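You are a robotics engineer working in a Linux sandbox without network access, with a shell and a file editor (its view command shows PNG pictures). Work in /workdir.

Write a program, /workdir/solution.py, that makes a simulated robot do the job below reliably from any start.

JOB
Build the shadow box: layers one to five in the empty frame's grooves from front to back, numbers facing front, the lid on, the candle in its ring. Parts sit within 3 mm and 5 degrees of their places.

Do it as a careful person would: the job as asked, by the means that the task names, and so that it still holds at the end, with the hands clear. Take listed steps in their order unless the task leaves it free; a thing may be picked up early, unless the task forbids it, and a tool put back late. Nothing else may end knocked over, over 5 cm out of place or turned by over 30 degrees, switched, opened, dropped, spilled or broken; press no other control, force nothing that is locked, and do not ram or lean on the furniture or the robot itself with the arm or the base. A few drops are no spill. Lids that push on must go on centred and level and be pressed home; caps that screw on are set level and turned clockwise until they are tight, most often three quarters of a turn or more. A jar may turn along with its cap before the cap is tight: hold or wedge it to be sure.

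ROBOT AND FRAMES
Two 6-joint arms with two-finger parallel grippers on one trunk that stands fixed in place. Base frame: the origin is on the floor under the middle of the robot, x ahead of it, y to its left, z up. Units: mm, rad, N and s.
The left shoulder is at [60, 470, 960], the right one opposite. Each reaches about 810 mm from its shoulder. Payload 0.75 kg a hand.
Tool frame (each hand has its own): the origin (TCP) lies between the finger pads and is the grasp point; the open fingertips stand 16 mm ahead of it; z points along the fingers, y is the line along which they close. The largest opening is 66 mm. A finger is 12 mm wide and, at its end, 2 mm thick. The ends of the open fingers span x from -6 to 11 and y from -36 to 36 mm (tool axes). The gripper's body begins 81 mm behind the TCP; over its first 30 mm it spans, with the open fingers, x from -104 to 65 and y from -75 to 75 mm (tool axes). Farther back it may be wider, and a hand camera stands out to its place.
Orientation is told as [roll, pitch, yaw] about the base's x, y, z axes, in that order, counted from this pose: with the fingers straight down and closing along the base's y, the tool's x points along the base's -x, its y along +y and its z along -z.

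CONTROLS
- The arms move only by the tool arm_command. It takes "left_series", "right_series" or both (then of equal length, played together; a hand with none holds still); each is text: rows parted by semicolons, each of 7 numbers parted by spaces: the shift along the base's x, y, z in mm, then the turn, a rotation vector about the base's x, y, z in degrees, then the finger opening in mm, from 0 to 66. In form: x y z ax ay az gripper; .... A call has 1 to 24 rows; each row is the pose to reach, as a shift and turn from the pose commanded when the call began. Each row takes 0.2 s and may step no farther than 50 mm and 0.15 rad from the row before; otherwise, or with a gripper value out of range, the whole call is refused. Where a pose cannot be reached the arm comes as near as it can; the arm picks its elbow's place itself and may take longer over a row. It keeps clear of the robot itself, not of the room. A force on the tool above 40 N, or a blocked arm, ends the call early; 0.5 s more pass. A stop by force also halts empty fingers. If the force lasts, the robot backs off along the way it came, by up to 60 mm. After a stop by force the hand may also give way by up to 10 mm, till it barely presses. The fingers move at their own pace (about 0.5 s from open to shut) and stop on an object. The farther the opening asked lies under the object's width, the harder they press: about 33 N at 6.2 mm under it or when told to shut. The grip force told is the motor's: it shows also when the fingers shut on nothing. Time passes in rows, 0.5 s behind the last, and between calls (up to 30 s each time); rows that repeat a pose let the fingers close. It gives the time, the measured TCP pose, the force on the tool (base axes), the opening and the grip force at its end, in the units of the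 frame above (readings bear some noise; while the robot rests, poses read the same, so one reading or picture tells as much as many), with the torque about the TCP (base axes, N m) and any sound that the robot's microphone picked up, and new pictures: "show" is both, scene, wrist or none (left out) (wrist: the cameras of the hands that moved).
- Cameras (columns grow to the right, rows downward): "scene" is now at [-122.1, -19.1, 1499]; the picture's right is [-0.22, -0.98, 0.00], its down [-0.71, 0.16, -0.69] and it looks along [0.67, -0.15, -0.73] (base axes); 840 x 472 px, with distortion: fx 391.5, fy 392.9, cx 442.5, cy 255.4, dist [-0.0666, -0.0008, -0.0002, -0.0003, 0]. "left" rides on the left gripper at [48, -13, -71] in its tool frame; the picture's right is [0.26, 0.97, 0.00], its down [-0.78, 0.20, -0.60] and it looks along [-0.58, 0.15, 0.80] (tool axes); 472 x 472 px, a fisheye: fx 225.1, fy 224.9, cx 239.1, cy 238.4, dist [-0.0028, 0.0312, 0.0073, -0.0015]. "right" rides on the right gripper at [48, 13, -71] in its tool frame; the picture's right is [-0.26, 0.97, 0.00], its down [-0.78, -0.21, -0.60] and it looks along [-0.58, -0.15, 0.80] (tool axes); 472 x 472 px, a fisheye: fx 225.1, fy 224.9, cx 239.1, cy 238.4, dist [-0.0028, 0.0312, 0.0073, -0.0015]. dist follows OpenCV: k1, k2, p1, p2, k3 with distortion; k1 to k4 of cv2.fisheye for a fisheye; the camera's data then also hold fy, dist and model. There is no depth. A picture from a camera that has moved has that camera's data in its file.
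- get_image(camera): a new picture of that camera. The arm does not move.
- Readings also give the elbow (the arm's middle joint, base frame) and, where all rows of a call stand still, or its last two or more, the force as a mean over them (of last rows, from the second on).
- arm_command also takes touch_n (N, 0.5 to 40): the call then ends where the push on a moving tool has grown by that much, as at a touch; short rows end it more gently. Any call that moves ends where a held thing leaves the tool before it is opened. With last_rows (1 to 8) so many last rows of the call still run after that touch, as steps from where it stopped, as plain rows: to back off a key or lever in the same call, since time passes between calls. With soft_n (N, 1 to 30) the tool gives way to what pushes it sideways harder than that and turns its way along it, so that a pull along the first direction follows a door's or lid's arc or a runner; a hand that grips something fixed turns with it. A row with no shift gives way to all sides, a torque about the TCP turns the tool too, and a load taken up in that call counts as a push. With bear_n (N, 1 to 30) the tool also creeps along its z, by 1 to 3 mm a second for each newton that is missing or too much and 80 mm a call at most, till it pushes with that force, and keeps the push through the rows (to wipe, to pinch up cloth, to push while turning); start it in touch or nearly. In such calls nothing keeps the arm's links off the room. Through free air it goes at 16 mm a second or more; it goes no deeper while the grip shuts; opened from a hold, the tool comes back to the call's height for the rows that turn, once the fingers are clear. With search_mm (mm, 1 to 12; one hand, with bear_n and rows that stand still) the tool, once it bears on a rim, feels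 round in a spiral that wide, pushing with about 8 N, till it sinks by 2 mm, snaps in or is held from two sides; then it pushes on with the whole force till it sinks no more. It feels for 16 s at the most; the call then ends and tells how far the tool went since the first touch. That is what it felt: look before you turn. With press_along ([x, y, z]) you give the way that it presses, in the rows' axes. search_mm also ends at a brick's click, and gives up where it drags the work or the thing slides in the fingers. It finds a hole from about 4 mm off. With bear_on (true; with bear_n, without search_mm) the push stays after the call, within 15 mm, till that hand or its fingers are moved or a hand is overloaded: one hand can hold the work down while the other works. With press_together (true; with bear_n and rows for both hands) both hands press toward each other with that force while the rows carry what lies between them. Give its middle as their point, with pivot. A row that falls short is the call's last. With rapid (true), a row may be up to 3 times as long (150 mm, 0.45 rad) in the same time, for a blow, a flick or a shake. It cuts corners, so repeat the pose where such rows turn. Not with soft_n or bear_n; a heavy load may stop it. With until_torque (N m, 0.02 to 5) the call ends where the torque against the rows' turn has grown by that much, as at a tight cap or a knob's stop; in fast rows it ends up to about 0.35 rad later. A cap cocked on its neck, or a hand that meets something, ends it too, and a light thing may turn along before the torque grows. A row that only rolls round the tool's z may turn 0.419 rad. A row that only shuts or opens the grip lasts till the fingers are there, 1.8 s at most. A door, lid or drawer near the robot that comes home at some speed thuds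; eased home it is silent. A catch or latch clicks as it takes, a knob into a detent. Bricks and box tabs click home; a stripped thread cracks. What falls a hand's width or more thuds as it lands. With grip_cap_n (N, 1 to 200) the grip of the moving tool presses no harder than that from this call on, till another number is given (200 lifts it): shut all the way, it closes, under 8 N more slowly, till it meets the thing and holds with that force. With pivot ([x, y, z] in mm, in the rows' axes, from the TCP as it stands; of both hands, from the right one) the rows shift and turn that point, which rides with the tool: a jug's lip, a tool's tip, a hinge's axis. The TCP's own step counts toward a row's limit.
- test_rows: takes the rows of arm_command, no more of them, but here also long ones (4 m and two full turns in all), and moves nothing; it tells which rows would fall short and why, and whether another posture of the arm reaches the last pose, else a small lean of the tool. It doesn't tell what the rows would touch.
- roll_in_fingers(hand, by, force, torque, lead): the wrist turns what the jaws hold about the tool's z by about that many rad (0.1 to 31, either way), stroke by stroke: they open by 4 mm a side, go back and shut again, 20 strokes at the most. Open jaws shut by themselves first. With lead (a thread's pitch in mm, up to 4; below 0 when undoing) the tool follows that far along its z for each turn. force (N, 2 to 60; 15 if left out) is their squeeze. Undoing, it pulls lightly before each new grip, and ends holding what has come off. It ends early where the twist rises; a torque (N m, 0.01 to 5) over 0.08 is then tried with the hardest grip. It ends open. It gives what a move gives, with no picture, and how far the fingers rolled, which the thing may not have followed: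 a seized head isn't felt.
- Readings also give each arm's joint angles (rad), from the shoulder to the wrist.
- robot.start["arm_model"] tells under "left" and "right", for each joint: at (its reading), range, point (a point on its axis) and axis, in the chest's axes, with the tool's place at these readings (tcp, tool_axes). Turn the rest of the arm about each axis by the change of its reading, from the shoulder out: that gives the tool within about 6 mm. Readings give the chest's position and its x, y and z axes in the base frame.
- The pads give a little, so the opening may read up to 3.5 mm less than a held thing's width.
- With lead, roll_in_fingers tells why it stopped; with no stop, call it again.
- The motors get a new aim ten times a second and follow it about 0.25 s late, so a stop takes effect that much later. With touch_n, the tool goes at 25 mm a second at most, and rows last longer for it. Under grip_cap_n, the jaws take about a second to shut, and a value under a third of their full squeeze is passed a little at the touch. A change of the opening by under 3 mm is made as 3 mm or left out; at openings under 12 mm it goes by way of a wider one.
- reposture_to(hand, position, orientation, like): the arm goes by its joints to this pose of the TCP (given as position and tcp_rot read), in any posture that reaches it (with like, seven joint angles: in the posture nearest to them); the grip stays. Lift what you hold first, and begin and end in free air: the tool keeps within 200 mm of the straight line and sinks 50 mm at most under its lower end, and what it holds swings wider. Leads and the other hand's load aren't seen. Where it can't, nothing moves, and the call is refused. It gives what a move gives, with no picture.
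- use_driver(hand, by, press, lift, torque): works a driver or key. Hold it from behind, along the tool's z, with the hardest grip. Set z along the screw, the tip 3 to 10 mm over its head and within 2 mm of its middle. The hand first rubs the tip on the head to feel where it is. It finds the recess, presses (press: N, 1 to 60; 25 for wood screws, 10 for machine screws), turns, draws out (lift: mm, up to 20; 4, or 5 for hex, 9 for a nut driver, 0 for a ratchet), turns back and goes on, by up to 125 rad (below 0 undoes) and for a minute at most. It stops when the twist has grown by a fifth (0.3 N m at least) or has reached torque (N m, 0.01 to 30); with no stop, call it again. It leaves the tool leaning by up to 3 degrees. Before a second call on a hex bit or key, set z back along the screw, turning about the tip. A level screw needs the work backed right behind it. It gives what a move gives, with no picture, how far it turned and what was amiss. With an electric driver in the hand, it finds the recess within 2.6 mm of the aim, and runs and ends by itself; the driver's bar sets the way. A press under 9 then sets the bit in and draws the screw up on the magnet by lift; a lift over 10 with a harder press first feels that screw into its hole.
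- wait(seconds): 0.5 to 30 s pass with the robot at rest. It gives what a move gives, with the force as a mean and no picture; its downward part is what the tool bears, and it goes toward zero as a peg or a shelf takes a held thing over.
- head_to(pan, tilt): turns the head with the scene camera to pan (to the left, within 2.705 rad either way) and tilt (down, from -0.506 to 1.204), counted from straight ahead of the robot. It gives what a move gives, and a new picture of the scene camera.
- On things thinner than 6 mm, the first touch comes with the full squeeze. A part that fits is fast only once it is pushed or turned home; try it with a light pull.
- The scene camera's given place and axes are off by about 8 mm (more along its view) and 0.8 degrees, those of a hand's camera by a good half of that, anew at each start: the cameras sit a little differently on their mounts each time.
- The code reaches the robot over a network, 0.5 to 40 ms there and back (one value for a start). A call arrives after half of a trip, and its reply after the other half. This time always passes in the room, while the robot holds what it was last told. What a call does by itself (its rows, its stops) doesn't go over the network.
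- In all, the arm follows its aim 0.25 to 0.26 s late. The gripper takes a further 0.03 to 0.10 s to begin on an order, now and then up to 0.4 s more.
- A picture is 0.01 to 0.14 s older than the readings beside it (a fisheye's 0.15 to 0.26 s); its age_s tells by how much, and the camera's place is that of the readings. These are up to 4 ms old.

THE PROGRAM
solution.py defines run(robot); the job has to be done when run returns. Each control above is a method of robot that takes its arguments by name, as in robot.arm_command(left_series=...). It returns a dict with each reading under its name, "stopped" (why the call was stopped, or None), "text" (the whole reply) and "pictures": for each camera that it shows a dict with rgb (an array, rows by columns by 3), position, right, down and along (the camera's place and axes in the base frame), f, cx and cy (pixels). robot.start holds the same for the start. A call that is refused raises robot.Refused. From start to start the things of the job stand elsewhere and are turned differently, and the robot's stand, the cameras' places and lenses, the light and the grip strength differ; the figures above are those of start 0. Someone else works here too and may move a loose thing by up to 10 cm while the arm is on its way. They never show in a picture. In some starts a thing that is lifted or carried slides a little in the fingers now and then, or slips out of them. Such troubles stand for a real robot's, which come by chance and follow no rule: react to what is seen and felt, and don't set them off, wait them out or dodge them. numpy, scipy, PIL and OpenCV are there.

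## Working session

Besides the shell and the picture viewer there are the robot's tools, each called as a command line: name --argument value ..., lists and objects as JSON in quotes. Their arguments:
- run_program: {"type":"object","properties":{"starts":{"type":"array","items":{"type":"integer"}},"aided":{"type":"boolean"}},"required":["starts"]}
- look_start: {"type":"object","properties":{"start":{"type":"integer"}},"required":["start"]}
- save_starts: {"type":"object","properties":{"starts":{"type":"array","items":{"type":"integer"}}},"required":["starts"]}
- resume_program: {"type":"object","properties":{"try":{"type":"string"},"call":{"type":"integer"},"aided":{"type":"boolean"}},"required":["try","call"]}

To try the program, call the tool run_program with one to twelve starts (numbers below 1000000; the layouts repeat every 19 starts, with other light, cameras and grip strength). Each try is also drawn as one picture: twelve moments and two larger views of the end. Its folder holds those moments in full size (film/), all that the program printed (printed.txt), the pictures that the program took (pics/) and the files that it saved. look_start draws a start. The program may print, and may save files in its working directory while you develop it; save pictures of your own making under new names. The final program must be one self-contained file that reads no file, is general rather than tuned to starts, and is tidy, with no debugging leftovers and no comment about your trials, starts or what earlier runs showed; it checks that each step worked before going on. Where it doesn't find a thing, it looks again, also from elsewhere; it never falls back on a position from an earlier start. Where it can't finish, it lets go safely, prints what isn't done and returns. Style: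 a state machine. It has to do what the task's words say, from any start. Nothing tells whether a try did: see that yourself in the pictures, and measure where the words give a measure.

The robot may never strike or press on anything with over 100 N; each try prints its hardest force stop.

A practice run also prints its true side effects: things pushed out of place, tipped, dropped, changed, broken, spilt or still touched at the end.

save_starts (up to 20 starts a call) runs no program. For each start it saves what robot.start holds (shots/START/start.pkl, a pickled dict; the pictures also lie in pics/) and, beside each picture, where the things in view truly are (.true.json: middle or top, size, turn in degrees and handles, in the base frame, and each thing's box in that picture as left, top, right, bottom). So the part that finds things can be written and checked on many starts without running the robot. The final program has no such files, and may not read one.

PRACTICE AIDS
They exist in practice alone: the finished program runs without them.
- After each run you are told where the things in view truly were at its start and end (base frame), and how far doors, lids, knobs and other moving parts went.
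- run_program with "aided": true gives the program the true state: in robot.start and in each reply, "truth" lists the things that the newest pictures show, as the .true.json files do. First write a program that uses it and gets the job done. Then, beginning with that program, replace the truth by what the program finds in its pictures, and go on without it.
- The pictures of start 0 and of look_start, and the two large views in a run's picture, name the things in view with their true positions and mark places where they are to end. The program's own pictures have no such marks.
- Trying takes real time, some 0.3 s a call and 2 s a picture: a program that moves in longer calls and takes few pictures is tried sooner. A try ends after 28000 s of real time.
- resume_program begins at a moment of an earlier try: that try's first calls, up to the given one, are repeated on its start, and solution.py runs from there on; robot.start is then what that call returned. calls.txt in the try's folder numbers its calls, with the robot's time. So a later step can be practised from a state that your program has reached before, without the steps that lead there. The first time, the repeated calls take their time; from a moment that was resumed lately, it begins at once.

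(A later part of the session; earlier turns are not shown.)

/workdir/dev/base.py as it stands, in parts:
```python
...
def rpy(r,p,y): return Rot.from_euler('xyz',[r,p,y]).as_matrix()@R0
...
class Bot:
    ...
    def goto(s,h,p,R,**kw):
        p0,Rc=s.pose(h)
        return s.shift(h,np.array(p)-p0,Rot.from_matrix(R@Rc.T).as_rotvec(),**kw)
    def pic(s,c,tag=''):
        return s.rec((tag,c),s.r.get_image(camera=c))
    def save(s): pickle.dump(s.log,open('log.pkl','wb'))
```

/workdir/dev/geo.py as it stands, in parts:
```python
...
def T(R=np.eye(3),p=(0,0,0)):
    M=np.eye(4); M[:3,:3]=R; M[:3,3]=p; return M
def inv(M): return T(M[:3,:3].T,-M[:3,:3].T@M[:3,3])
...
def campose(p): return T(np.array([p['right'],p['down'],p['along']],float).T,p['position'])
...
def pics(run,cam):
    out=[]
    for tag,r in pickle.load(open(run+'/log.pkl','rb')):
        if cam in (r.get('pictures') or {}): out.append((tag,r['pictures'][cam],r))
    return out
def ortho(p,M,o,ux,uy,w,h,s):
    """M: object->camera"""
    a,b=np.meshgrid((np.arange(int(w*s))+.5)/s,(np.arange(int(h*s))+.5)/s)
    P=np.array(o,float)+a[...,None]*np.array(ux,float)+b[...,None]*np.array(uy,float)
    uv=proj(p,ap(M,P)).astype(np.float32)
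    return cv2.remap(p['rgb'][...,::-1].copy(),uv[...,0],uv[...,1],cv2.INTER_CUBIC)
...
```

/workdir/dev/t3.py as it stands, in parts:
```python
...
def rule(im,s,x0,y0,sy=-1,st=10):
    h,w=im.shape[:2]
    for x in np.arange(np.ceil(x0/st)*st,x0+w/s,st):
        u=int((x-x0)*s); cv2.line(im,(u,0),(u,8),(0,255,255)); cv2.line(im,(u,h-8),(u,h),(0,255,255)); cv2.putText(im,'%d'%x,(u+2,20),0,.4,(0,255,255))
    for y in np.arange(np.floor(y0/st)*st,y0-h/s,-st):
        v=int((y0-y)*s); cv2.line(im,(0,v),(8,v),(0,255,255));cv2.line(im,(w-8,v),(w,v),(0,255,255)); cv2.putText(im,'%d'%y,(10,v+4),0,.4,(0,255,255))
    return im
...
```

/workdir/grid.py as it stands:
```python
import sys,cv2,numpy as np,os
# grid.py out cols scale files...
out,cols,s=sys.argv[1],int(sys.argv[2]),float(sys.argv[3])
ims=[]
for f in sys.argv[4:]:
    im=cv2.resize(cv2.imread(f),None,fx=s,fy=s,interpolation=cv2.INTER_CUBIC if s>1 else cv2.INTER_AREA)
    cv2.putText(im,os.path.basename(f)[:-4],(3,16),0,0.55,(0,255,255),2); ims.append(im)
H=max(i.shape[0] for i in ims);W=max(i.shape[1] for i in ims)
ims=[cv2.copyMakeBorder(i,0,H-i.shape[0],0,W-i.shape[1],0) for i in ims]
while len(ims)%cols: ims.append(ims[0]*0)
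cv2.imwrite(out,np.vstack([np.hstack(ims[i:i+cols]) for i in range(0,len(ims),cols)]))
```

View /workdir/v/a.png

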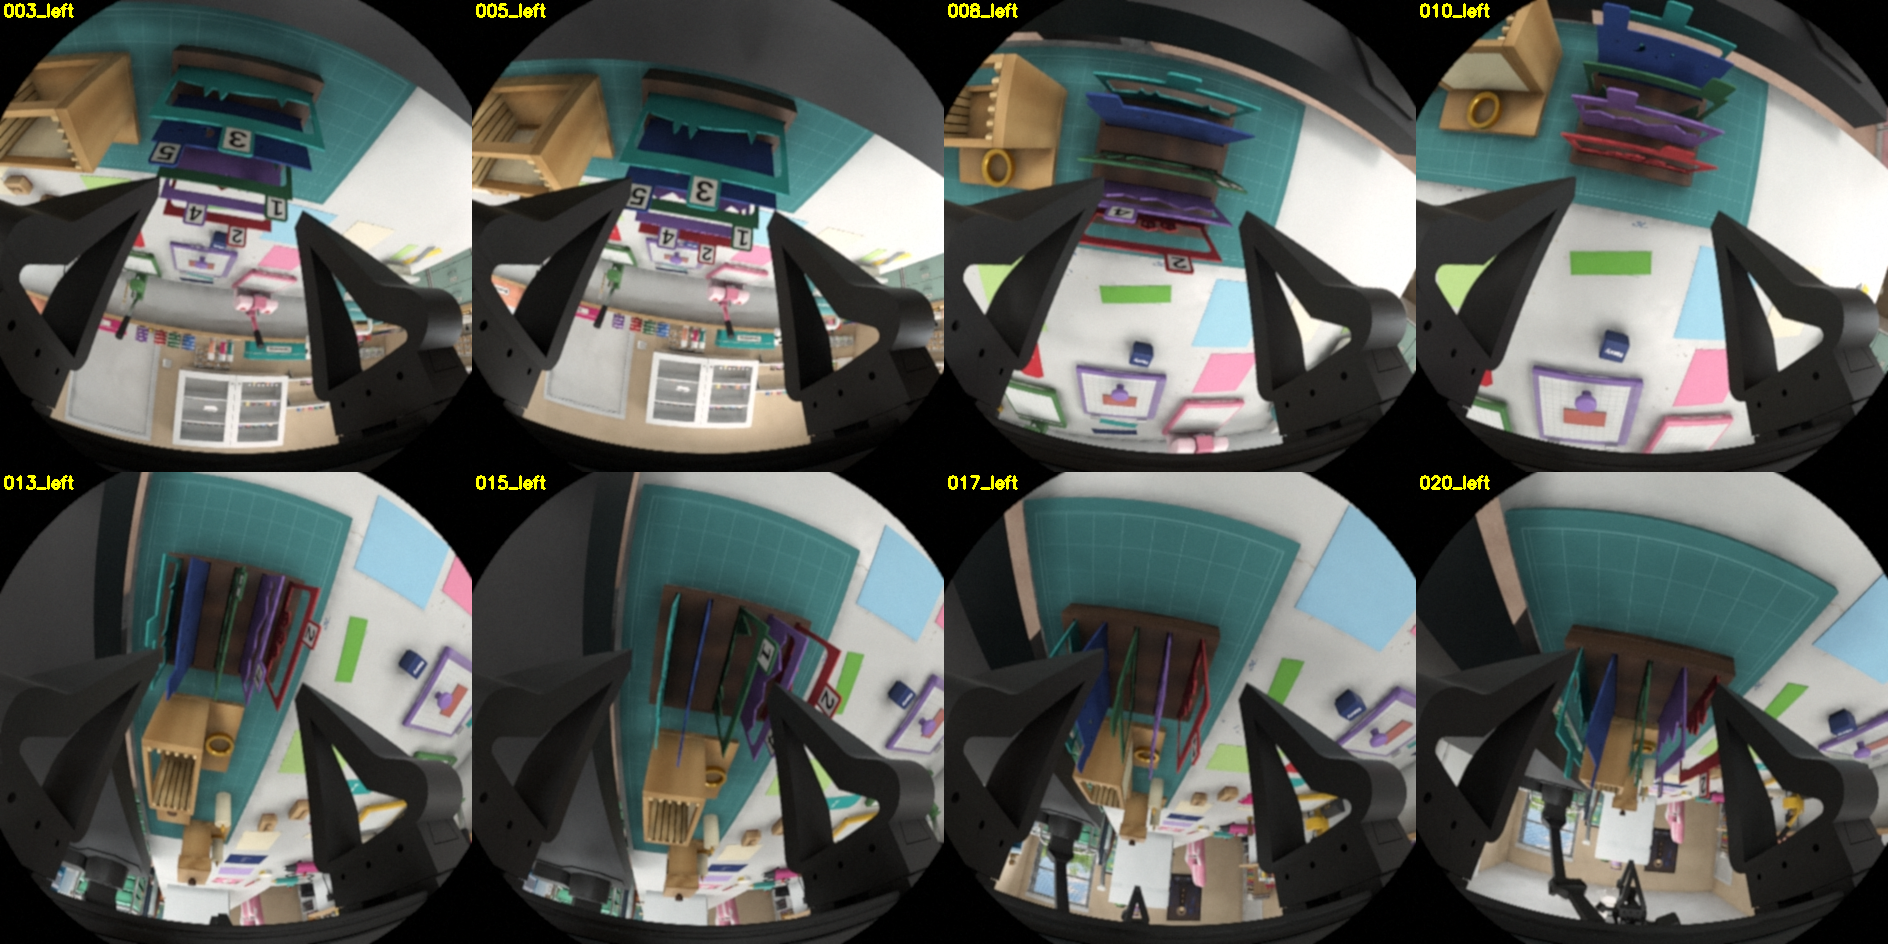

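View /workdir/v/b.png

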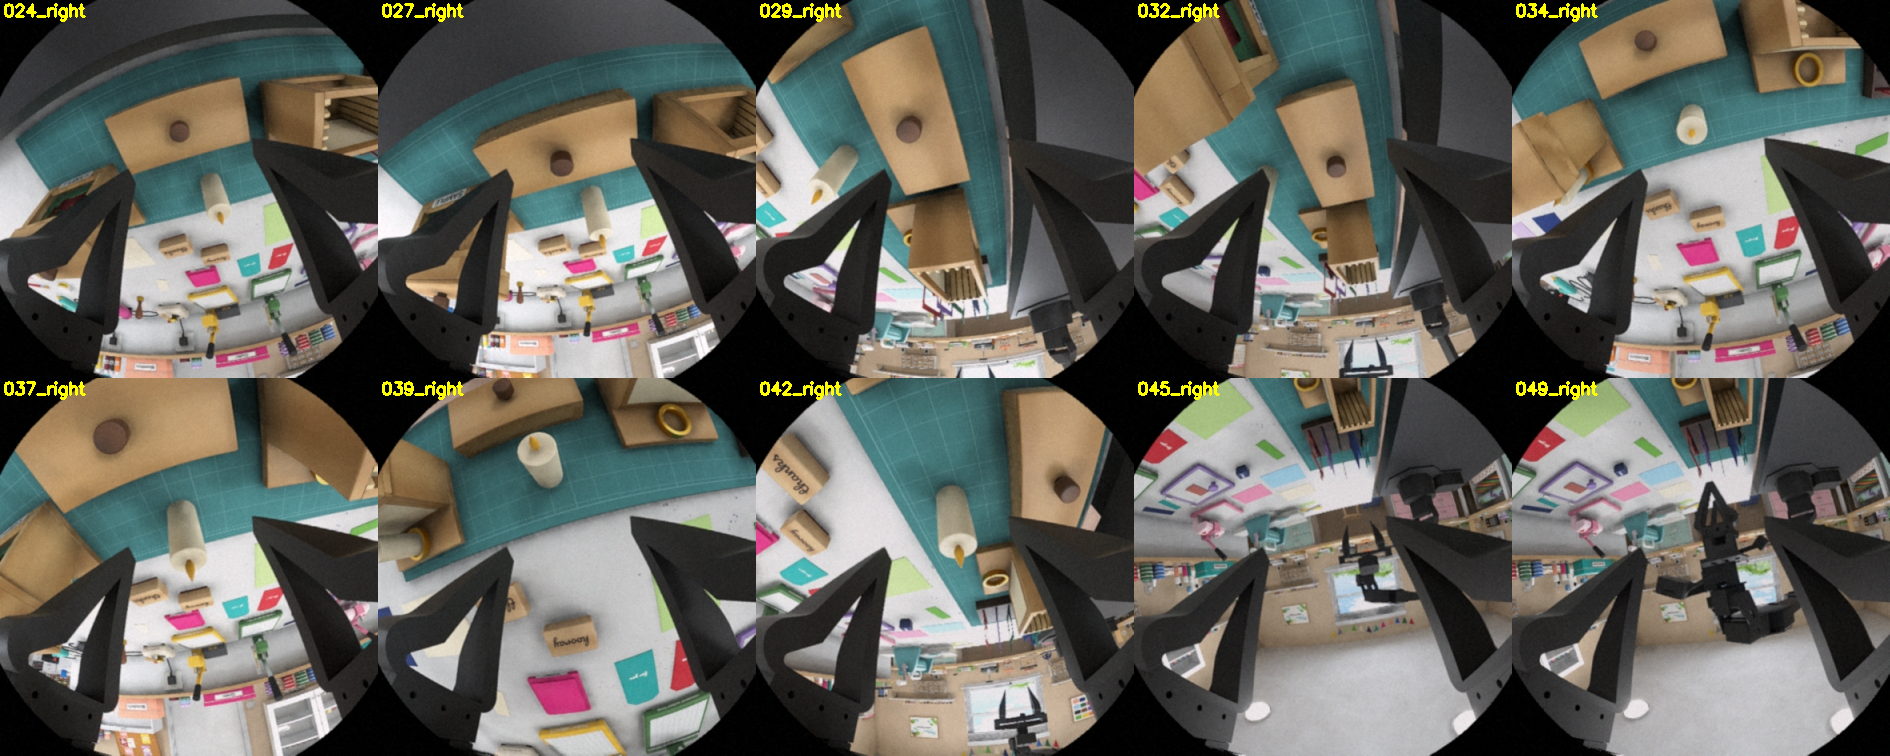

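```bash
cd /workdir; cat > dev/ex3.py <<'E'
def run(robot):
    b=Bot(robot)
    def view(h,p,R,tag,show='wrist',**kw):
        b.goto(h,p,R,**kw); r=b.goto(h,p,R,show=show,tag=tag)
        print(tag,np.round(p,1),r[h+'_position'],r[h+'_tcp_rot'],r[h+'_grip_width'],r['stopped'],r['text'][:100] if 'short' in r['text'] else '')
    try:
        q=np.pi/2
        b.goto('left',[400,200,1000],rpy(0,0,0))
        b.goto('right',[400,-150,1050],rpy(0,0,q))
        view('right',[400,-50,1130],rpy(0,-.9,q),'g')
        view('left',[400,70,1010],rpy(0,0,0),'g1',grip=66); b.pic('right','g1')
        view('left',[400,70,1010],rpy(0,0,-q),'g2',grip=66); b.pic('right','g2')
        view('left',[400,70,1010],rpy(0,0,-q),'g3',grip=30,show='both'); b.pic('right','g3')
        view('left',[400,70,1010],rpy(0,0,0),'g3',grip=14); b.pic('right','g3')
        view('left',[400,70,1010],rpy(0,0,q),'g4',grip=0,show='both'); b.pic('right','g4')
        b.goto('left',[400,250,1010],rpy(0,0,0))
        for h,y in (('left',330),('right',-330)):
            for g in (66,48,30,14,0):
                view(h,[520,y,900+(h=='right')*100],rpy(0,0,0),'open%d'%g,grip=g,hold=2)
    finally:
        b.save()
E
cat dev/base.py dev/ex3.py > solution.py
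```

```text
(no output)
```

run_program --starts '[9]'

```text
start 9: the program ran to its end; ended at 48 s after 40 calls; force stops 0; side effects: none; picture: runs/006_start9/film.png
truly, at the start (base frame, mm): empty shadow frame middle [292.0, 136.0, 802.0], turned -90.0 degrees; green scene layer middle [301.0, 322.0, 813.0], turned -90.0 degrees; red scene layer middle [361.0, 322.0, 813.0], turned -90.0 degrees; teal scene layer middle [241.0, 321.0, 813.0], turned -90.0 degrees; purple scene layer middle [331.0, 322.0, 813.0], turned -90.0 degrees; blue scene layer middle [265.0, 321.0, 813.0], turned -90.0 degrees; shadow frame lid middle [261.0, -41.0, 775.0], turned -90.0 degrees; battery candle middle [361.0, -23.0, 793.0], turned -180.0 degrees; teal project mat middle [300.0, 97.0, 744.0], turned -90.0 degrees; slotted layer holder middle [298.0, 322.0, 760.0], turned -90.0 degrees; glued sample scene middle [343.0, -215.0, 825.0], turned -90.0 degrees; card scrap middle [480.0, 300.0, 741.0], turned -170.0 degrees; card blank middle [510.0, 460.0, 741.0], turned -91.0 degrees; card blank middle [520.0, 100.0, 741.0], turned -86.0 degrees; rubber stamp middle [490.0, -140.0, 753.0], turned -84.0 degrees; rubber stamp middle [550.0, -70.0, 753.0], turned -90.0 degrees
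truly, at the end (base frame, mm): empty shadow frame middle [292.0, 136.0, 802.0], turned -90.0 degrees; green scene layer middle [301.0, 322.0, 813.0], turned -90.0 degrees; red scene layer middle [361.0, 322.0, 813.0], turned -90.0 degrees; teal scene layer middle [241.0, 321.0, 813.0], turned -90.0 degrees; purple scene layer middle [331.0, 322.0, 813.0], turned -90.0 degrees; blue scene layer middle [265.0, 321.0, 813.0], turned -90.0 degrees; shadow frame lid middle [261.0, -41.0, 775.0], turned -90.0 degrees; battery candle middle [361.0, -23.0, 793.0], turned -180.0 degrees; ink cube middle [590.0, 320.0, 755.0], turned -100.0 degrees; card scrap middle [480.0, 300.0, 741.0], turned -170.0 degrees; card blank middle [510.0, 460.0, 741.0], turned -91.0 degrees; envelope middle [510.0, -290.0, 741.0], turned -88.0 degrees; slotted layer holder middle [298.0, 322.0, 760.0], turned -90.0 degrees; stamp platform lid middle [752.0, 290.0, 762.0], turned to -0.8 degrees (shut 0.0, open 168.0); card blank middle [670.0, 500.0, 741.0], turned -91.0 degrees; card blank middle [520.0, 100.0, 741.0], turned -86.0 degrees
truly, parts that move: stamp platform lid turns from 0 (shut) to 168 (open) degrees: -0.8 at the start, -0.8 to -0.8 on the way, -0.8 at the end
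g [ 400  -50 1130] [400.4, -49.5, 1129.1] [-0.003, -0.902, 1.571] 66.0 None 
g1 [ 400   70 1010] [402.7, 69.8, 1004.3] [0.009, 0.0, 0.002] 66.0 None 
g2 [ 400   70 1010] [401.9, 70.1, 999.3] [-0.017, 0.013, -1.574] 66.0 None 
g3 [ 400   70 1010] [400.0, 70.0, 1008.0] [0.0, 0.005, -1.567] 30.0 None 
g3 [ 400   70 1010] [401.0, 68.3, 997.8] [0.021, 0.012, 0.004] 14.0 None 
g4 [ 400   70 1010] [398.6, 68.0, 1004.3] [0.004, -0.016, 1.573] 0.0 None 
open66 [520 330 900] [521.4, 330.2, 900.8] [-0.001, -0.004, -0.004] 66.0 None 
open48 [520 330 900] [520.2, 330.3, 900.1] [0.003, 0.002, 0.007] 48.0 None 
open30 [520 330 900] [520.7, 329.4, 900.2] [0.0, -0.002, 0.003] 30.0 None 
open14 [520 330 900] [519.4, 329.5, 897.6] [-0.002, 0.002, -0.006] 14.0 None 
open0 [520 330 900] [519.8, 330.1, 900.3] [0.002, 0.003, 0.0] 0.0 None 
open66 [ 520 -330 1000] [519.6, -329.6, 1000.5] [-0.007, 0.002, -0.002] 66.0 None 
open48 [ 520 -330 1000] [521.1, -330.0, 1000.2] [0.0, 0.0, -0.002] 48.0 None 
open30 [ 520 -330 1000] [520.4, -330.0, 996.6] [-0.002, 0.003, -0.002] 30.0 None 
open14 [ 520 -330 1000] [519.4, -330.3, 996.4] [-0.002, 0.007, 0.003] 14.0 None 
open0 [ 520 -330 1000] [520.0, -330.1, 998.7] [0.0, 0.005, 0.002] 0.0 None
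```

```bash
cd /workdir; P=runs/006_start9/pics; ls $P/*.png | xargs -n1 basename | tr '\n' ' '; cat > dev/t5.py <<'E'
from fit0 import *
L=pics('../runs/006_start9','right'); log=pickle.load(open('../runs/006_start9/log.pkl','rb'))
from base import rpy
from t3 import rule
ims=[];last=None
for tag,r in log:
    if 'left_position' in r: last=r
    if len(tag)==2 and tag[1]=='right':
        p=r['pictures']['right']; Tl=T(rpy(*last['left_tcp_rot']),last['left_position']); M=inv(campose(p))@Tl
        side=abs(last['left_tcp_rot'][2])<.5
        im=ortho(p,M,[-130,-8,50] if side else [0,-130,50],[1,0,0] if side else [0,1,0],[0,0,-1],260,270,2.2)
        ims.append(rule((255*(im/255.)**.6).astype(np.uint8),2.2,-130,50,st=20))
cv2.imwrite('../v/a.png',np.hstack([ims[1],ims[2],ims[3]]))
E
cd dev; python3 t5.py; cd ..;  python3 grid.py v/b.png 5 .8 $(ls $P/*_left.png | tail -n 5) $(ls $P/*_right.png | tail -n 5)
```

```text
000_left.png 000_right.png 000_scene.png 005_right.png 007_left.png 008_right.png 011_left.png 012_right.png 014_left.png 014_scene.png 015_right.png 017_left.png 018_right.png 021_left.png 021_scene.png 022_right.png 025_left.png 028_left.png 030_left.png 032_left.png 035_left.png 038_right.png 040_right.png 042_right.png 045_right.png 047_right.png 
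```

View /workdir/v/a.png

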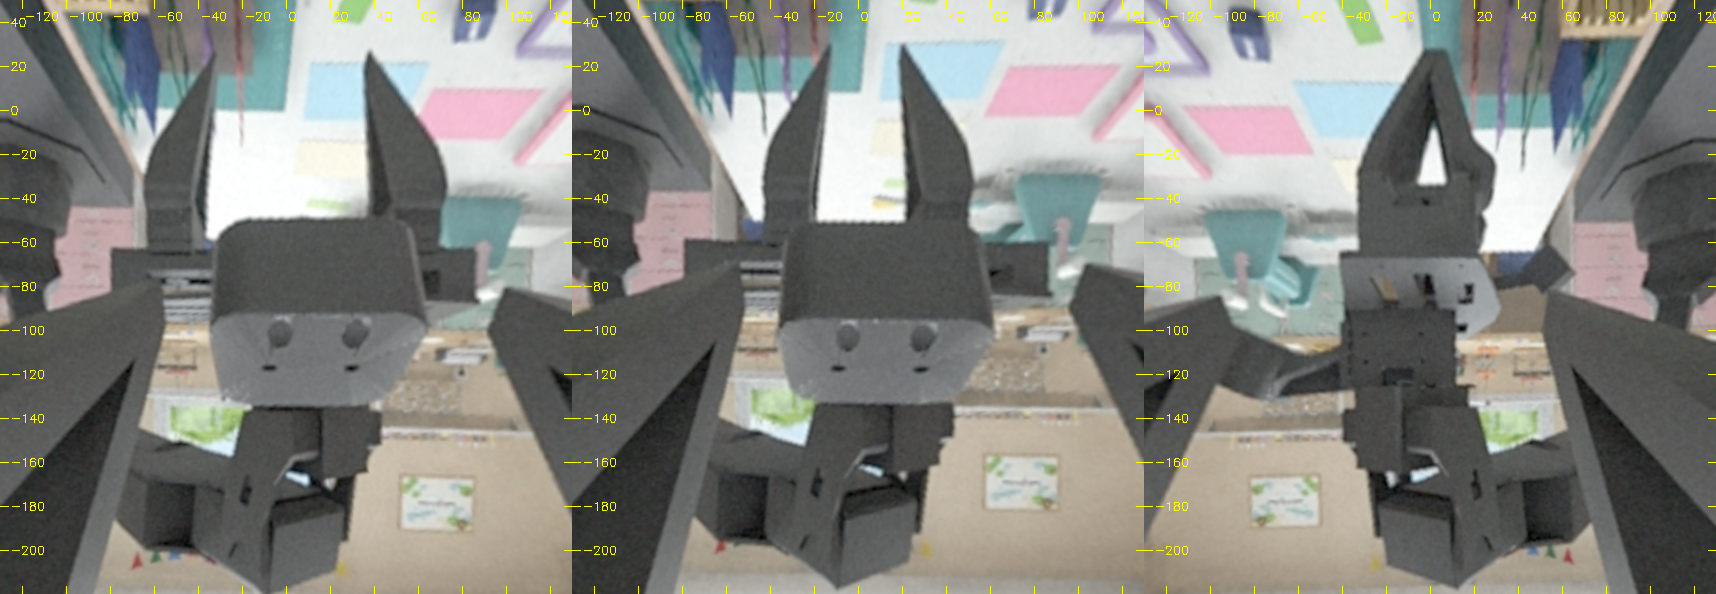

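View /workdir/v/b.png

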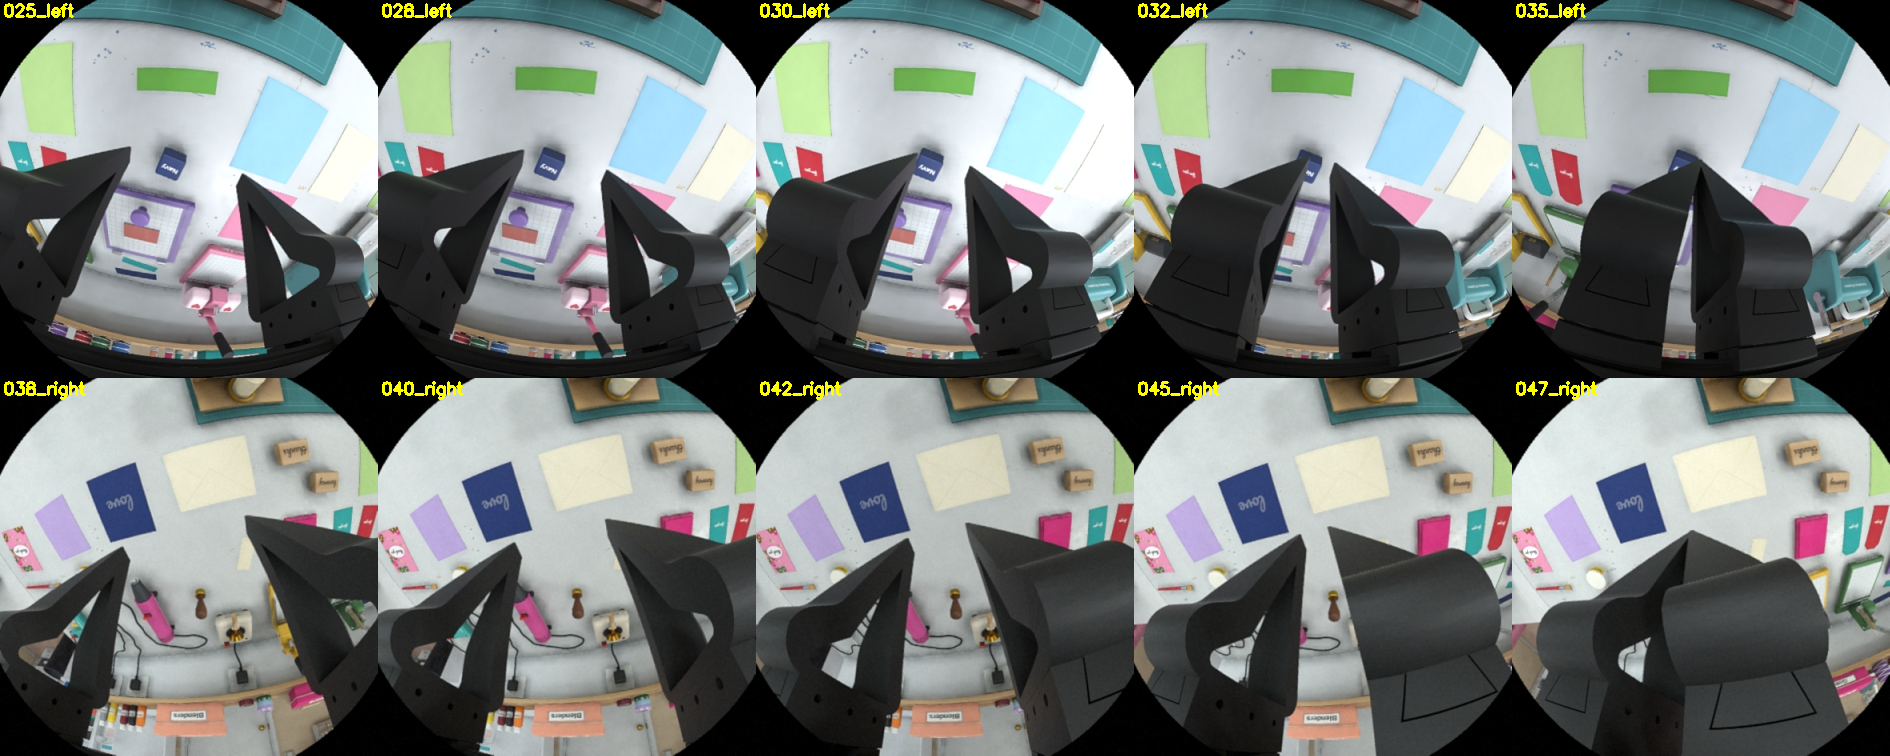

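```bash
cd /workdir
mkdir -p src; cat > src/10_geometry.py <<'E'
"""Builds the shadow box: five layers into the frame, the lid on, the candle into its ring.

The head camera finds the things.  Every grasp and every fit is then steered by a hand
camera, by laying 3-D models of the parts onto the edges in its picture.
Units are mm and rad; poses are 4 x 4 matrices in the base frame.
"""
import cv2
import numpy as np
from scipy.spatial import ConvexHull
from scipy.spatial.transform import Rotation

DEG = np.pi / 180
UP = np.array([0.0, 0.0, 1.0])
HANDS = ("left", "right")
SIDE = {"left": 1.0, "right": -1.0}


# ---------------------------------------------------------------- geometry

def pose(position=(0, 0, 0), turn=(0, 0, 0)):
    """A pose from a position and a rotation vector or matrix."""
    turn = np.asarray(turn, float)
    result = np.eye(4)
    result[:3, :3] = turn if turn.ndim == 2 else cv2.Rodrigues(turn)[0]
    result[:3, 3] = position
    return result


def inverse(m):
    return pose(-m[:3, :3].T @ m[:3, 3], m[:3, :3].T)


def apply(m, points):
    return np.asarray(points, float) @ m[:3, :3].T + m[:3, 3]


def turn_of(m):
    return Rotation.from_matrix(m[:3, :3]).as_rotvec()


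def yaw_of(m):
    return np.arctan2(m[1, 0], m[0, 0])


def lean_of(m):
    return np.arccos(np.clip(m[2, 2], -1, 1))


def lifted(m, height):
    return pose(height * UP) @ m


def wrap(angle):
    return (angle + np.pi) % (2 * np.pi) - np.pi


def unit(vectors):
    return vectors / (np.linalg.norm(vectors, axis=-1, keepdims=True) + 1e-12)


class Solid:
    """A convex piece of one colour.  Its edges are looked for unless it is only an obstacle."""

    def __init__(self, corners, colour, traced=True):
        hull = ConvexHull(np.asarray(corners, float))
        self.corners, self.colour = hull.points, colour
        self.planes = hull.equations[np.unique(hull.equations.round(5) + 0.0, axis=0, return_index=True)[1]]
        self.edges = []
        normals = hull.equations[:, :3]
        for face, neighbours in enumerate(hull.neighbors if traced else []):
            for opposite, other in enumerate(neighbours):
                if face < other and normals[face] @ normals[other] < 0.9999:
                    ends = hull.points[np.delete(hull.simplices[face], opposite)]
                    self.edges.append([ends[0], ends[1], normals[face], normals[other]])


def box(xs, ys, zs, colour, traced=True):
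    return Solid([(x, y, z) for x in xs for y in ys for z in zs], colour, traced)


def column(centre, rings, colour, traced=True):
    """An upright round piece, given as (radius, height) pairs."""
    angles = np.arange(24) * np.pi / 12
    return Solid([(centre[0] + r * np.cos(a), centre[1] + r * np.sin(a), z) for r, z in rings for a in angles],
                 colour, traced)


class Shape:
    """Some solids that move as one."""

    def __init__(self, solids):
        counts = [len(s.planes) for s in solids]
        self.planes = np.vstack([s.planes for s in solids])
        self.first = np.cumsum([0] + counts[:-1])
        self.owner = np.repeat(np.arange(len(solids)), counts)
        self.colours = np.array([s.colour for s in solids], float)
        self.edges = np.array([e for s in solids for e in s.edges]).reshape(-1, 4, 3)
        corners = np.vstack([s.corners for s in solids])
        self.low, self.high = corners.min(0), corners.max(0)

    def cast(self, origin, rays, shrink=0.0):
        """Distance, colour and normal of what each ray meets first."""
        slope = rays @ self.planes[:, :3].T
        slope[np.abs(slope) < 1e-9] = 1e-9
        along = -(self.planes[:, :3] @ origin + self.planes[:, 3] + shrink) / slope
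        entries = np.where(slope < 0, along, -np.inf)
        enter = np.maximum.reduceat(entries, self.first, axis=1)
        leave = np.minimum.reduceat(np.where(slope > 0, along, np.inf), self.first, axis=1)
        distance = np.where((enter < leave) & (enter > 0), enter, np.inf)
        solid = distance.argmin(1)
        face = np.where(self.owner == solid[:, None], entries, -np.inf).argmax(1)
        return distance.min(1), self.colours[solid], self.planes[face, :3]

    def may_meet(self, origin, rays):
        rays = np.where(np.abs(rays) < 1e-9, 1e-9, rays)
        a, b = (self.low - origin) / rays, (self.high - origin) / rays
        leave = np.maximum(a, b).min(1)
        return (np.minimum(a, b).max(1) <= leave) & (leave > 0)

    def gap(self, points):
        """About how far each point lies outside the shape."""
        heights = points @ self.planes[:, :3].T + self.planes[:, 3]
        return np.maximum.reduceat(heights, self.first, axis=1).min(1)


class Body:
    def __init__(self, shape, place):
        self.shape, self.pose = shape, place

E
cat > src/30_vision.py <<'E'

# ---------------------------------------------------------------- seeing

class View:
    """One picture, its lens, and where its camera is believed to be."""

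    def __init__(self, picture):
        self.rgb = np.asarray(picture["rgb"], np.float32)
        self.focal = np.array([picture["f"], picture.get("fy", picture["f"])], float)
        self.centre = np.array([picture["cx"], picture["cy"]], float)
        self.dist = np.asarray(picture.get("dist", np.zeros(5)), float)
        self.fisheye = picture.get("model") == "fisheye"
        axes = np.array([picture["right"], picture["down"], picture["along"]], float).T
        self.pose = pose(picture["position"], Rotation.from_matrix(axes).as_matrix())

    def _bend(self, t):
        k, t2 = self.dist, t * t
        if self.fisheye:
            return t * (1 + t2 * (k[0] + t2 * (k[1] + t2 * (k[2] + t2 * k[3]))))
        return t * (1 + t2 * (k[0] + t2 * (k[1] + t2 * k[4])))

    def project(self, points):
        local = apply(inverse(self.pose), points)
        radius = np.hypot(local[..., 0], local[..., 1]) + 1e-9
        angle = np.minimum(np.arctan2(radius, local[..., 2]), 1.5 if self.fisheye else 1.05)
        scale = self._bend(angle if self.fisheye else np.tan(angle)) / radius
        return local[..., :2] * scale[..., None] * self.focal + self.centre

    def rays(self, pixels):
        flat = (np.asarray(pixels, float) - self.centre) / self.focal
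        radius = np.linalg.norm(flat, axis=-1) + 1e-12
        t = radius.copy()
        for _ in range(10):
            t += radius - self._bend(t)
        angle = t if self.fisheye else np.arctan(t)
        local = np.concatenate([flat * (np.sin(angle) / radius)[..., None], np.cos(angle)[..., None]], -1)
        return local @ self.pose[:3, :3].T

    def inside(self, pixels, margin=4):
        size = np.array(self.rgb.shape[1::-1])
        within = np.all((pixels >= margin) & (pixels <= size - 1 - margin), axis=-1)
        if self.fisheye:
            within &= np.linalg.norm(pixels - self.centre, axis=-1) < 1.16 * self.focal[0] - margin
        return within

    def sample(self, pixels, image=None):
        pixels = np.asarray(pixels, np.float32)
        return cv2.remap(self.rgb if image is None else image, pixels[..., 0], pixels[..., 1], cv2.INTER_CUBIC,
                         borderMode=cv2.BORDER_REPLICATE)


def cast(scene, origin, rays, shrink=0.0):
    """Distance, shaded colour and index of the body that each ray meets first."""
    distance, colour, index = np.full(len(rays), np.inf), np.zeros((len(rays), 3)), np.full(len(rays), -1)
    for number, body in enumerate(scene):
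        axes = body.pose[:3, :3]
        start, local = (origin - body.pose[:3, 3]) @ axes, rays @ axes
        some = np.flatnonzero(body.shape.may_meet(start, local))
        if len(some):
            far, paint, normal = body.shape.cast(start, local[some], shrink)
            nearer = far < distance[some]
            shade = 0.62 + 0.38 * np.clip(normal[nearer] @ axes[2], -0.5, 1)
            some = some[nearer]
            distance[some], colour[some], index[some] = far[nearer], paint[nearer] * shade[:, None], number
    return distance, colour, index


class Outline:
    """Points on the visible edges of some bodies, each with the colour step expected across it."""

    def __init__(self, view, scene, bodies, spacing=2.5):
        eye = view.pose[:3, 3]
        edges = np.concatenate([np.concatenate([apply(b.pose, b.shape.edges[:, :2]),
                                                b.shape.edges[:, 2:] @ b.pose[:3, :3].T], 1) for b in bodies])
        facing = np.einsum("nij,nj->ni", edges[:, 2:], eye - edges[:, 0]) > 0
        smooth = np.einsum("ni,ni->n", edges[:, 2], edges[:, 3]) > 0.9
        numbers = np.flatnonzero(np.where(smooth, facing[:, 0] != facing[:, 1], facing.any(1)))
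        sights = unit(edges[numbers, :2] - eye)
        counts = np.maximum(1, np.linalg.norm(sights[:, 1] - sights[:, 0], axis=1) * view.focal[0] // spacing)
        numbers = np.repeat(numbers, counts.astype(int))
        share = np.concatenate([np.zeros(0)] + [(np.arange(n) + 0.5) / n for n in counts])
        run = edges[numbers, 1] - edges[numbers, 0]
        points = edges[numbers, 0] + share[:, None] * run
        pixels = view.project(points)
        tangent = unit(view.project(points + 0.1 * unit(run)) - pixels)
        normals = np.stack([-tangent[:, 1], tangent[:, 0]], 1)
        depth = np.linalg.norm(points - eye, axis=1)
        keep = np.flatnonzero(view.inside(pixels))
        keep = keep[cast(scene, eye, unit(points[keep] - eye), 0.02)[0] > depth[keep] - 0.2]
        colours = np.array([self._expected(view, scene, pixels[keep] + offset * normals[keep], depth[keep])
                            for offset in (-1.8, -0.3, 0.3, 1.8)])
        for unknown, known in ((0, 2), (1, 2), (2, 1), (3, 1)):
            blank = np.isnan(colours[unknown, :, 0])
            colours[unknown, blank] = np.maximum(colours[known, blank].mean(1, keepdims=True), 70)
        steps = np.linalg.norm(np.diff(np.log(colours + 10), axis=0), axis=2)
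        clean = (steps[1] > 0.2) & (steps[0] < 0.15) & (steps[2] < 0.15)
        keep = keep[clean]
        self.points, self.pixels, self.normals = points[keep], pixels[keep], normals[keep]
        self.edge, self.share = numbers[keep], share[keep]
        self.step = unit(colours[2, clean] - colours[1, clean])

    @staticmethod
    def _expected(view, scene, pixels, depth):
        distance, colour, index = cast(scene, view.pose[:3, 3], view.rays(pixels))
        colour *= 1 - 0.2 * np.clip((distance - depth) / 40, 0, 1)[:, None]
        colour[index < 0] = np.nan
        return colour

    def measure(self, view, reach):
        """How far across each point the matching edge lies in the picture, and how clear it is (0 to 1)."""
        offsets = np.arange(-reach - 1.5, reach + 1.51, 0.5)
        line = self.pixels[:, None] + offsets[:, None] * self.normals[:, None]
        tangent = np.stack([self.normals[:, 1], -self.normals[:, 0]], 1)[:, None]
        profile = sum(view.sample(line + k * tangent) for k in (-1, 0, 1)) / 3
        rise = profile[:, 4:] + profile[:, 3:-1] - profile[:, 1:-3] - profile[:, :-4]
        match = np.einsum("nkc,nc->nk", rise, self.step)
        offsets = offsets[3:-3]
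        before, here, after = match[:, :-2], match[:, 1:-1], match[:, 2:]
        likeness = np.clip(here / (np.linalg.norm(rise[:, 1:-1], axis=2) + 1e-6), 0, 1)
        merit = np.sqrt(np.maximum(here, 0)) * likeness * np.exp(-0.5 * (offsets / reach) ** 2)
        merit *= (here >= before) & (here > after)
        best = (np.arange(len(merit)), merit.argmax(1))
        shift = np.clip((before[best] - after[best]) / np.minimum(before[best] - 2 * here[best] + after[best], -1e-6),
                        -1, 1)
        return offsets[best[1]] + shift / 4, (merit[best] > 0) * np.clip((here[best] - 8) / 25, 0, 1)


class Fit:
    """Lays bodies onto a picture by a small common motion, given in the axes of a reference pose.

    spread holds the likely size of that motion: three turns, then three shifts.
    """

    def __init__(self, view, scene, bodies, reference, spread):
        self.view, self.scene, self.bodies = view, scene, bodies
        self.reference, self.spread = reference.copy(), np.asarray(spread, float)
        self.start = [body.pose.copy() for body in bodies]
        self.twist = np.zeros(6)
        self.quality, self.count = 0.0, 0
        self.covariance = np.diag(self.spread ** 2)

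    @property
    def motion(self):
        return self.reference @ pose(self.twist[3:], self.twist[:3]) @ inverse(self.reference)

    def _set(self, twist):
        self.twist = twist
        motion = self.motion
        for body, start in zip(self.bodies, self.start):
            body.pose = motion @ start

    def _moved(self, local, twists):
        turns = Rotation.from_rotvec(twists[:, :3]).as_matrix()
        return self.view.project(apply(self.reference, local @ turns.transpose(0, 2, 1) + twists[:, None, 3:]))

    def _local(self, outline):
        return apply(inverse(self.motion @ self.reference), outline.points)

    def search(self, tries=1500):
        """A wide random search, for when the bodies may be many pixels off."""
        random = np.random.default_rng(0)
        for blur, width in ((3.0, 1.0), (1.8, 0.35), (1.2, 0.15)):
            outline = Outline(self.view, self.scene, self.bodies, 2.0)
            if len(outline.points) < 12:
                break
            some = random.permutation(len(outline.points))[:220]
            local, normals, step = self._local(outline)[some], outline.normals[some], outline.step[some]
            soft = cv2.GaussianBlur(self.view.rgb, (0, 0), blur)
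            slopes = np.concatenate([cv2.Sobel(soft, -1, 1, 0), cv2.Sobel(soft, -1, 0, 1)], 2) * blur / 8
            weights = np.concatenate([normals[:, :1] * step, normals[:, 1:] * step], 1).astype(np.float32)
            last = np.array(soft.shape[1::-1]) - 1
            best = self.twist[None]
            for narrowing in (1.0, 0.5, 0.3, 0.15):
                twists = best[random.integers(len(best), size=tries)]
                twists = np.vstack([best, twists + random.normal(size=(tries, 6)) * self.spread * width * narrowing])
                at = np.clip(np.rint(self._moved(local, twists)).astype(int), 0, last)
                match = np.einsum("knc,nc->kn", slopes[at[..., 1], at[..., 0]], weights)
                score = np.clip(match / 14, -0.3, 1).mean(1) - 0.003 * ((twists / self.spread) ** 2).sum(1)
                best = twists[np.argsort(-score)[:12]]
            self._set(best[0])
        return self

    def refine(self, reaches=(3, 2, 1.5)):
        """Robust least squares on the edges near the outline; quality is the share of points that found one."""
        for reach in reaches:
            outline = Outline(self.view, self.scene, self.bodies)
            self.count, self.quality = len(outline.points), 0.0
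            if self.count < 12:
                break
            offset, weight = outline.measure(self.view, reach)
            local, twist = self._local(outline), self.twist.copy()
            for scale in reach * np.array([0.8, 0.5, 0.3, 0.25, 0.25]):
                pixels = self._moved(local, twist + np.vstack([np.zeros(6), np.diag(self.spread) * 1e-3]))
                across = np.einsum("knc,nc->kn", pixels - outline.pixels, outline.normals)
                miss, slope = offset - across[0], (across[1:] - across[0]).T * 1e3
                trust = weight / (1 + (miss / scale) ** 2) ** 1.5 / 0.6 ** 2
                normal = slope.T @ (slope * trust[:, None]) + np.eye(6)
                twist = twist + np.linalg.solve(normal, slope.T @ (trust * miss) - twist / self.spread) * self.spread
            self._set(twist)
            self.quality = float(np.mean((np.abs(miss) < 0.8) * np.minimum(2 * weight, 1)))
            self.covariance = np.linalg.inv(normal) * np.outer(self.spread, self.spread)
        return self

    def undo(self):
        self._set(np.zeros(6))

    def move_camera_instead(self):
        self.view.pose = inverse(self.motion) @ self.view.pose
        self.undo()

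E
cat > dev/lib.py <<'E'
import glob,pickle,os,json
_here=os.path.dirname(os.path.abspath(__file__))
for _f in sorted(glob.glob(_here+'/../src/*.py')): exec(compile(open(_f).read(),_f,'exec'))
from scipy.optimize import least_squares
R0=np.diag([-1.,1,-1])
def readpose(r,h): return pose(r[h+'_position'],Rotation.from_euler('xyz',r[h+'_tcp_rot']).as_matrix()@R0)
def pics(run,cam):
    out=[];last={}
    for tag,r in pickle.load(open(_here+'/../runs/'+run+'/log.pkl','rb')):
        last={**last,**r}
        if cam in (r.get('pictures') or {}): out.append((tag,r['pictures'][cam],last))
    return out
def start(s): return pickle.load(open(f'{_here}/../shots/{s}/start.pkl','rb'))
def truth(s):
    th={}
    for c in ['scene','left','right']:
        for t in json.load(open(f'{_here}/../shots/{s}/pics/000_{c}.true.json'))['things']: th[t['name']]=t
    return th
def overlay(view,scene,bodies,s=3,gamma=.8,im=None,reach=1.5):
    if im is None: im=cv2.resize((255*(np.clip(view.rgb,0,255)/255)**gamma).astype(np.uint8)[...,::-1],None,fx=s,fy=s,interpolation=cv2.INTER_CUBIC)
    o=Outline(view,scene,bodies)
    if len(o.points)==0: return im
    off,w=o.measure(view,reach)
    for a,ww,e in zip(o.pixels,w,off):
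        cv2.circle(im,tuple(np.round(((a+.5)*s-.5)*16).astype(int)),int(5*s),(255,255,255) if ww<.1 else (0,255,0) if abs(e)<.5 else (0,0,255),-1,cv2.LINE_AA,4)
    return im
def ortho(view,M,o,ux,uy,w,h,s,gamma=1):
    a,b=np.meshgrid((np.arange(int(w*s))+.5)/s,(np.arange(int(h*s))+.5)/s)
    P=np.array(o,float)+a[...,None]*np.array(ux,float)+b[...,None]*np.array(uy,float)
    return (255*(np.clip(view.sample(view.project(apply(M,P))),0,255)/255)**gamma).astype(np.uint8)[...,::-1].copy()
def rule(im,s,x0,y0,st=10):
    h,w=im.shape[:2]
    for x in np.arange(np.ceil(x0/st)*st,x0+w/s,st):
        u=int((x-x0)*s); cv2.line(im,(u,0),(u,8),(0,255,255)); cv2.line(im,(u,h-8),(u,h),(0,255,255)); cv2.putText(im,'%d'%x,(u+2,20),0,.4,(0,255,255))
    for y in np.arange(np.floor(y0/st)*st,y0-h/s,-st):
        v=int((y0-y)*s); cv2.line(im,(0,v),(8,v),(0,255,255));cv2.line(im,(w-8,v),(w,v),(0,255,255)); cv2.putText(im,'%d'%y,(10,v+4),0,.4,(0,255,255))
    return im
def sheet(ims,cols,name='a'):
    H=max(i.shape[0] for i in ims);W=max(i.shape[1] for i in ims)
    ims=[cv2.copyMakeBorder(np.ascontiguousarray(i),0,H-i.shape[0],0,W-i.shape[1],0) for i in ims]
    while len(ims)%cols: ims.append(ims[0]*0)
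    cv2.imwrite(f'{_here}/../v/{name}.png',np.vstack([np.hstack(ims[i:i+cols]) for i in range(0,len(ims),cols)]))
def bundle(views,mk,par,free,groups=None,iters=(3,2,1.5,1.5),spread=(.05,.05,.05,8,8,8),pw=.1):
    """mk(par,i)->(scene,bodies). Each sample is tied to its edge by a linear model in the parameters (matched by nearest edge)."""
    par=dict(par); groups=groups or list(range(len(views))); G=max(groups)+1; nf=len(free); spread=np.array(spread)
    tot=np.zeros((G,6))
    def E(bs): return np.concatenate([apply(b.pose,b.shape.edges[:,:2]) for b in bs])
    for R in iters:
        A=np.zeros((nf+6*G,nf+6*G)); rows=[]
        for i,v in enumerate(views):
            sc,bs=mk(par,i); o=Outline(v,sc,bs)
            if len(o.points)<5: continue
            off,w=o.measure(v,R); E0=E(bs); V0=E0.reshape(-1,3); J=np.zeros((len(off),nf+6*G))
            from scipy.spatial import cKDTree
            for k,n in enumerate(free):
                q=dict(par); q[n]+=.01; E1=E(mk(q,i)[1]); E1=np.concatenate([E1,E1[:,::-1]])
                d,j=cKDTree(E1.reshape(-1,6)).query(E0.reshape(-1,6)); E1=np.where((d<.1)[:,None,None],E1[j],E0)
                P=E1[o.edge,0]+(E1[o.edge,1]-E1[o.edge,0])*o.share[:,None]
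                J[:,k]=((v.project(P)-o.pixels)*o.normals).sum(1)/.01
            keep=v.pose.copy()
            for k in range(6):
                x=np.zeros(6); x[k]=1e-3*spread[k]; v.pose=keep@pose(x[3:],x[:3]); J[:,nf+6*groups[i]+k]=((v.project(o.points)-o.pixels)*o.normals).sum(1)/1e-3
            v.pose=keep; rows.append((J,off,w))
        J,off,w=[np.concatenate(a) for a in zip(*rows)]; x=np.zeros(nf+6*G); pr=np.r_[[pw]*nf,np.ones(6*G)]; x0=np.r_[np.zeros(nf),(tot/spread).ravel()]
        for s in R*np.array([1,.6,.4,.3,.25,.25]):
            m=off-J@x; t=w/(1+(m/s)**2)**1.5/.36
            x=np.linalg.solve(J.T@(J*t[:,None])+np.diag(pr),J.T@(t*off)-pr*x0)
        for k,n in enumerate(free): par[n]+=float(np.clip(x[k],-2,2))
        tw=x[nf:].reshape(G,6)*spread; tot+=tw
        for i,v in enumerate(views): v.pose=v.pose@pose(tw[groups[i],3:],tw[groups[i],:3])
        print(R,len(off),np.mean((abs(m)<.8)*np.minimum(2*w,1)).round(2),np.median(abs(m[w>.3])).round(3),{k:round(par[k],2) for k in free},flush=True)
    return par,tot
E
cat > dev/t6.py <<'E'
from lib import *
BLACK=(35,35,35)
def finger(q,s):
    P=[(q['a0'],0,16),(q['b0'],0,16),(q['a0'],q['t0'],16),(q['b0'],q['t0'],16),
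       (q['a1'],0,-14),(q['b1'],0,-14),(q['a2'],q['t1'],-14),(q['b1'],q['t1'],-14)]
    f=lambda P:[(x,s*(y+q['y0']),z) for x,y,z in P]
    return Shape([Solid(f(P),BLACK),Solid(f([(x,y,z) for x,z in ((q['a1'],-14),(28,-24),(28,-70),(-32,-70),(-32,-35),(q['b1'],-14)) for y in (0,32)]),BLACK,False)])
par=dict(a0=4,b0=-4,t0=1,a1=16,a2=16,b1=-18,t1=17,y0=0)
if __name__=='__main__':
  ims=[]
  for h,i in (('left',-5),('left',-2),('right',-5),('right',-2)):
    tag,p,r=pics('006_start9',h)[i]; v=View(p); Tl=readpose(r,h); w=r[h+'_grip_width']
    fs=[Body(finger(par,s),Tl@pose([0,s*w/2,0])) for s in (1,-1)]
    print((inverse(Tl)@v.pose).round(4))
    ims.append(overlay(v,fs,fs,2,.5)[250:800])
  sheet(ims,2)
E
cd dev; python3 t6.py
```

```text
[[ 2.56100e-01 -7.75600e-01 -5.77000e-01  4.87632e+01]
 [ 9.66600e-01  2.06100e-01  1.52100e-01 -1.28679e+01]
 [ 9.00000e-04 -5.96700e-01  8.02500e-01 -7.15828e+01]
 [ 0.00000e+00  0.00000e+00  0.00000e+00  1.00000e+00]]
[[ 2.56800e-01 -7.75200e-01 -5.77200e-01  4.86676e+01]
 [ 9.66500e-01  2.05300e-01  1.54300e-01 -1.29348e+01]
 [-1.10000e-03 -5.97400e-01  8.01900e-01 -7.16771e+01]
 [ 0.00000e+00  0.00000e+00  0.00000e+00  1.00000e+00]]
[[-2.55900e-01 -7.74900e-01 -5.77900e-01  4.89656e+01]
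 [ 9.66700e-01 -2.04900e-01 -1.53300e-01  1.24134e+01]
 [ 4.00000e-04 -5.97900e-01  8.01500e-01 -6.98908e+01]
 [ 0.00000e+00  0.00000e+00  0.00000e+00  1.00000e+00]]
[[-2.55900e-01 -7.75800e-01 -5.76800e-01  4.85518e+01]
 [ 9.66700e-01 -2.05300e-01 -1.52700e-01  1.25047e+01]
 [ 1.00000e-04 -5.96700e-01  8.02500e-01 -6.97870e+01]
 [ 0.00000e+00  0.00000e+00  0.00000e+00  1.00000e+00]]
```

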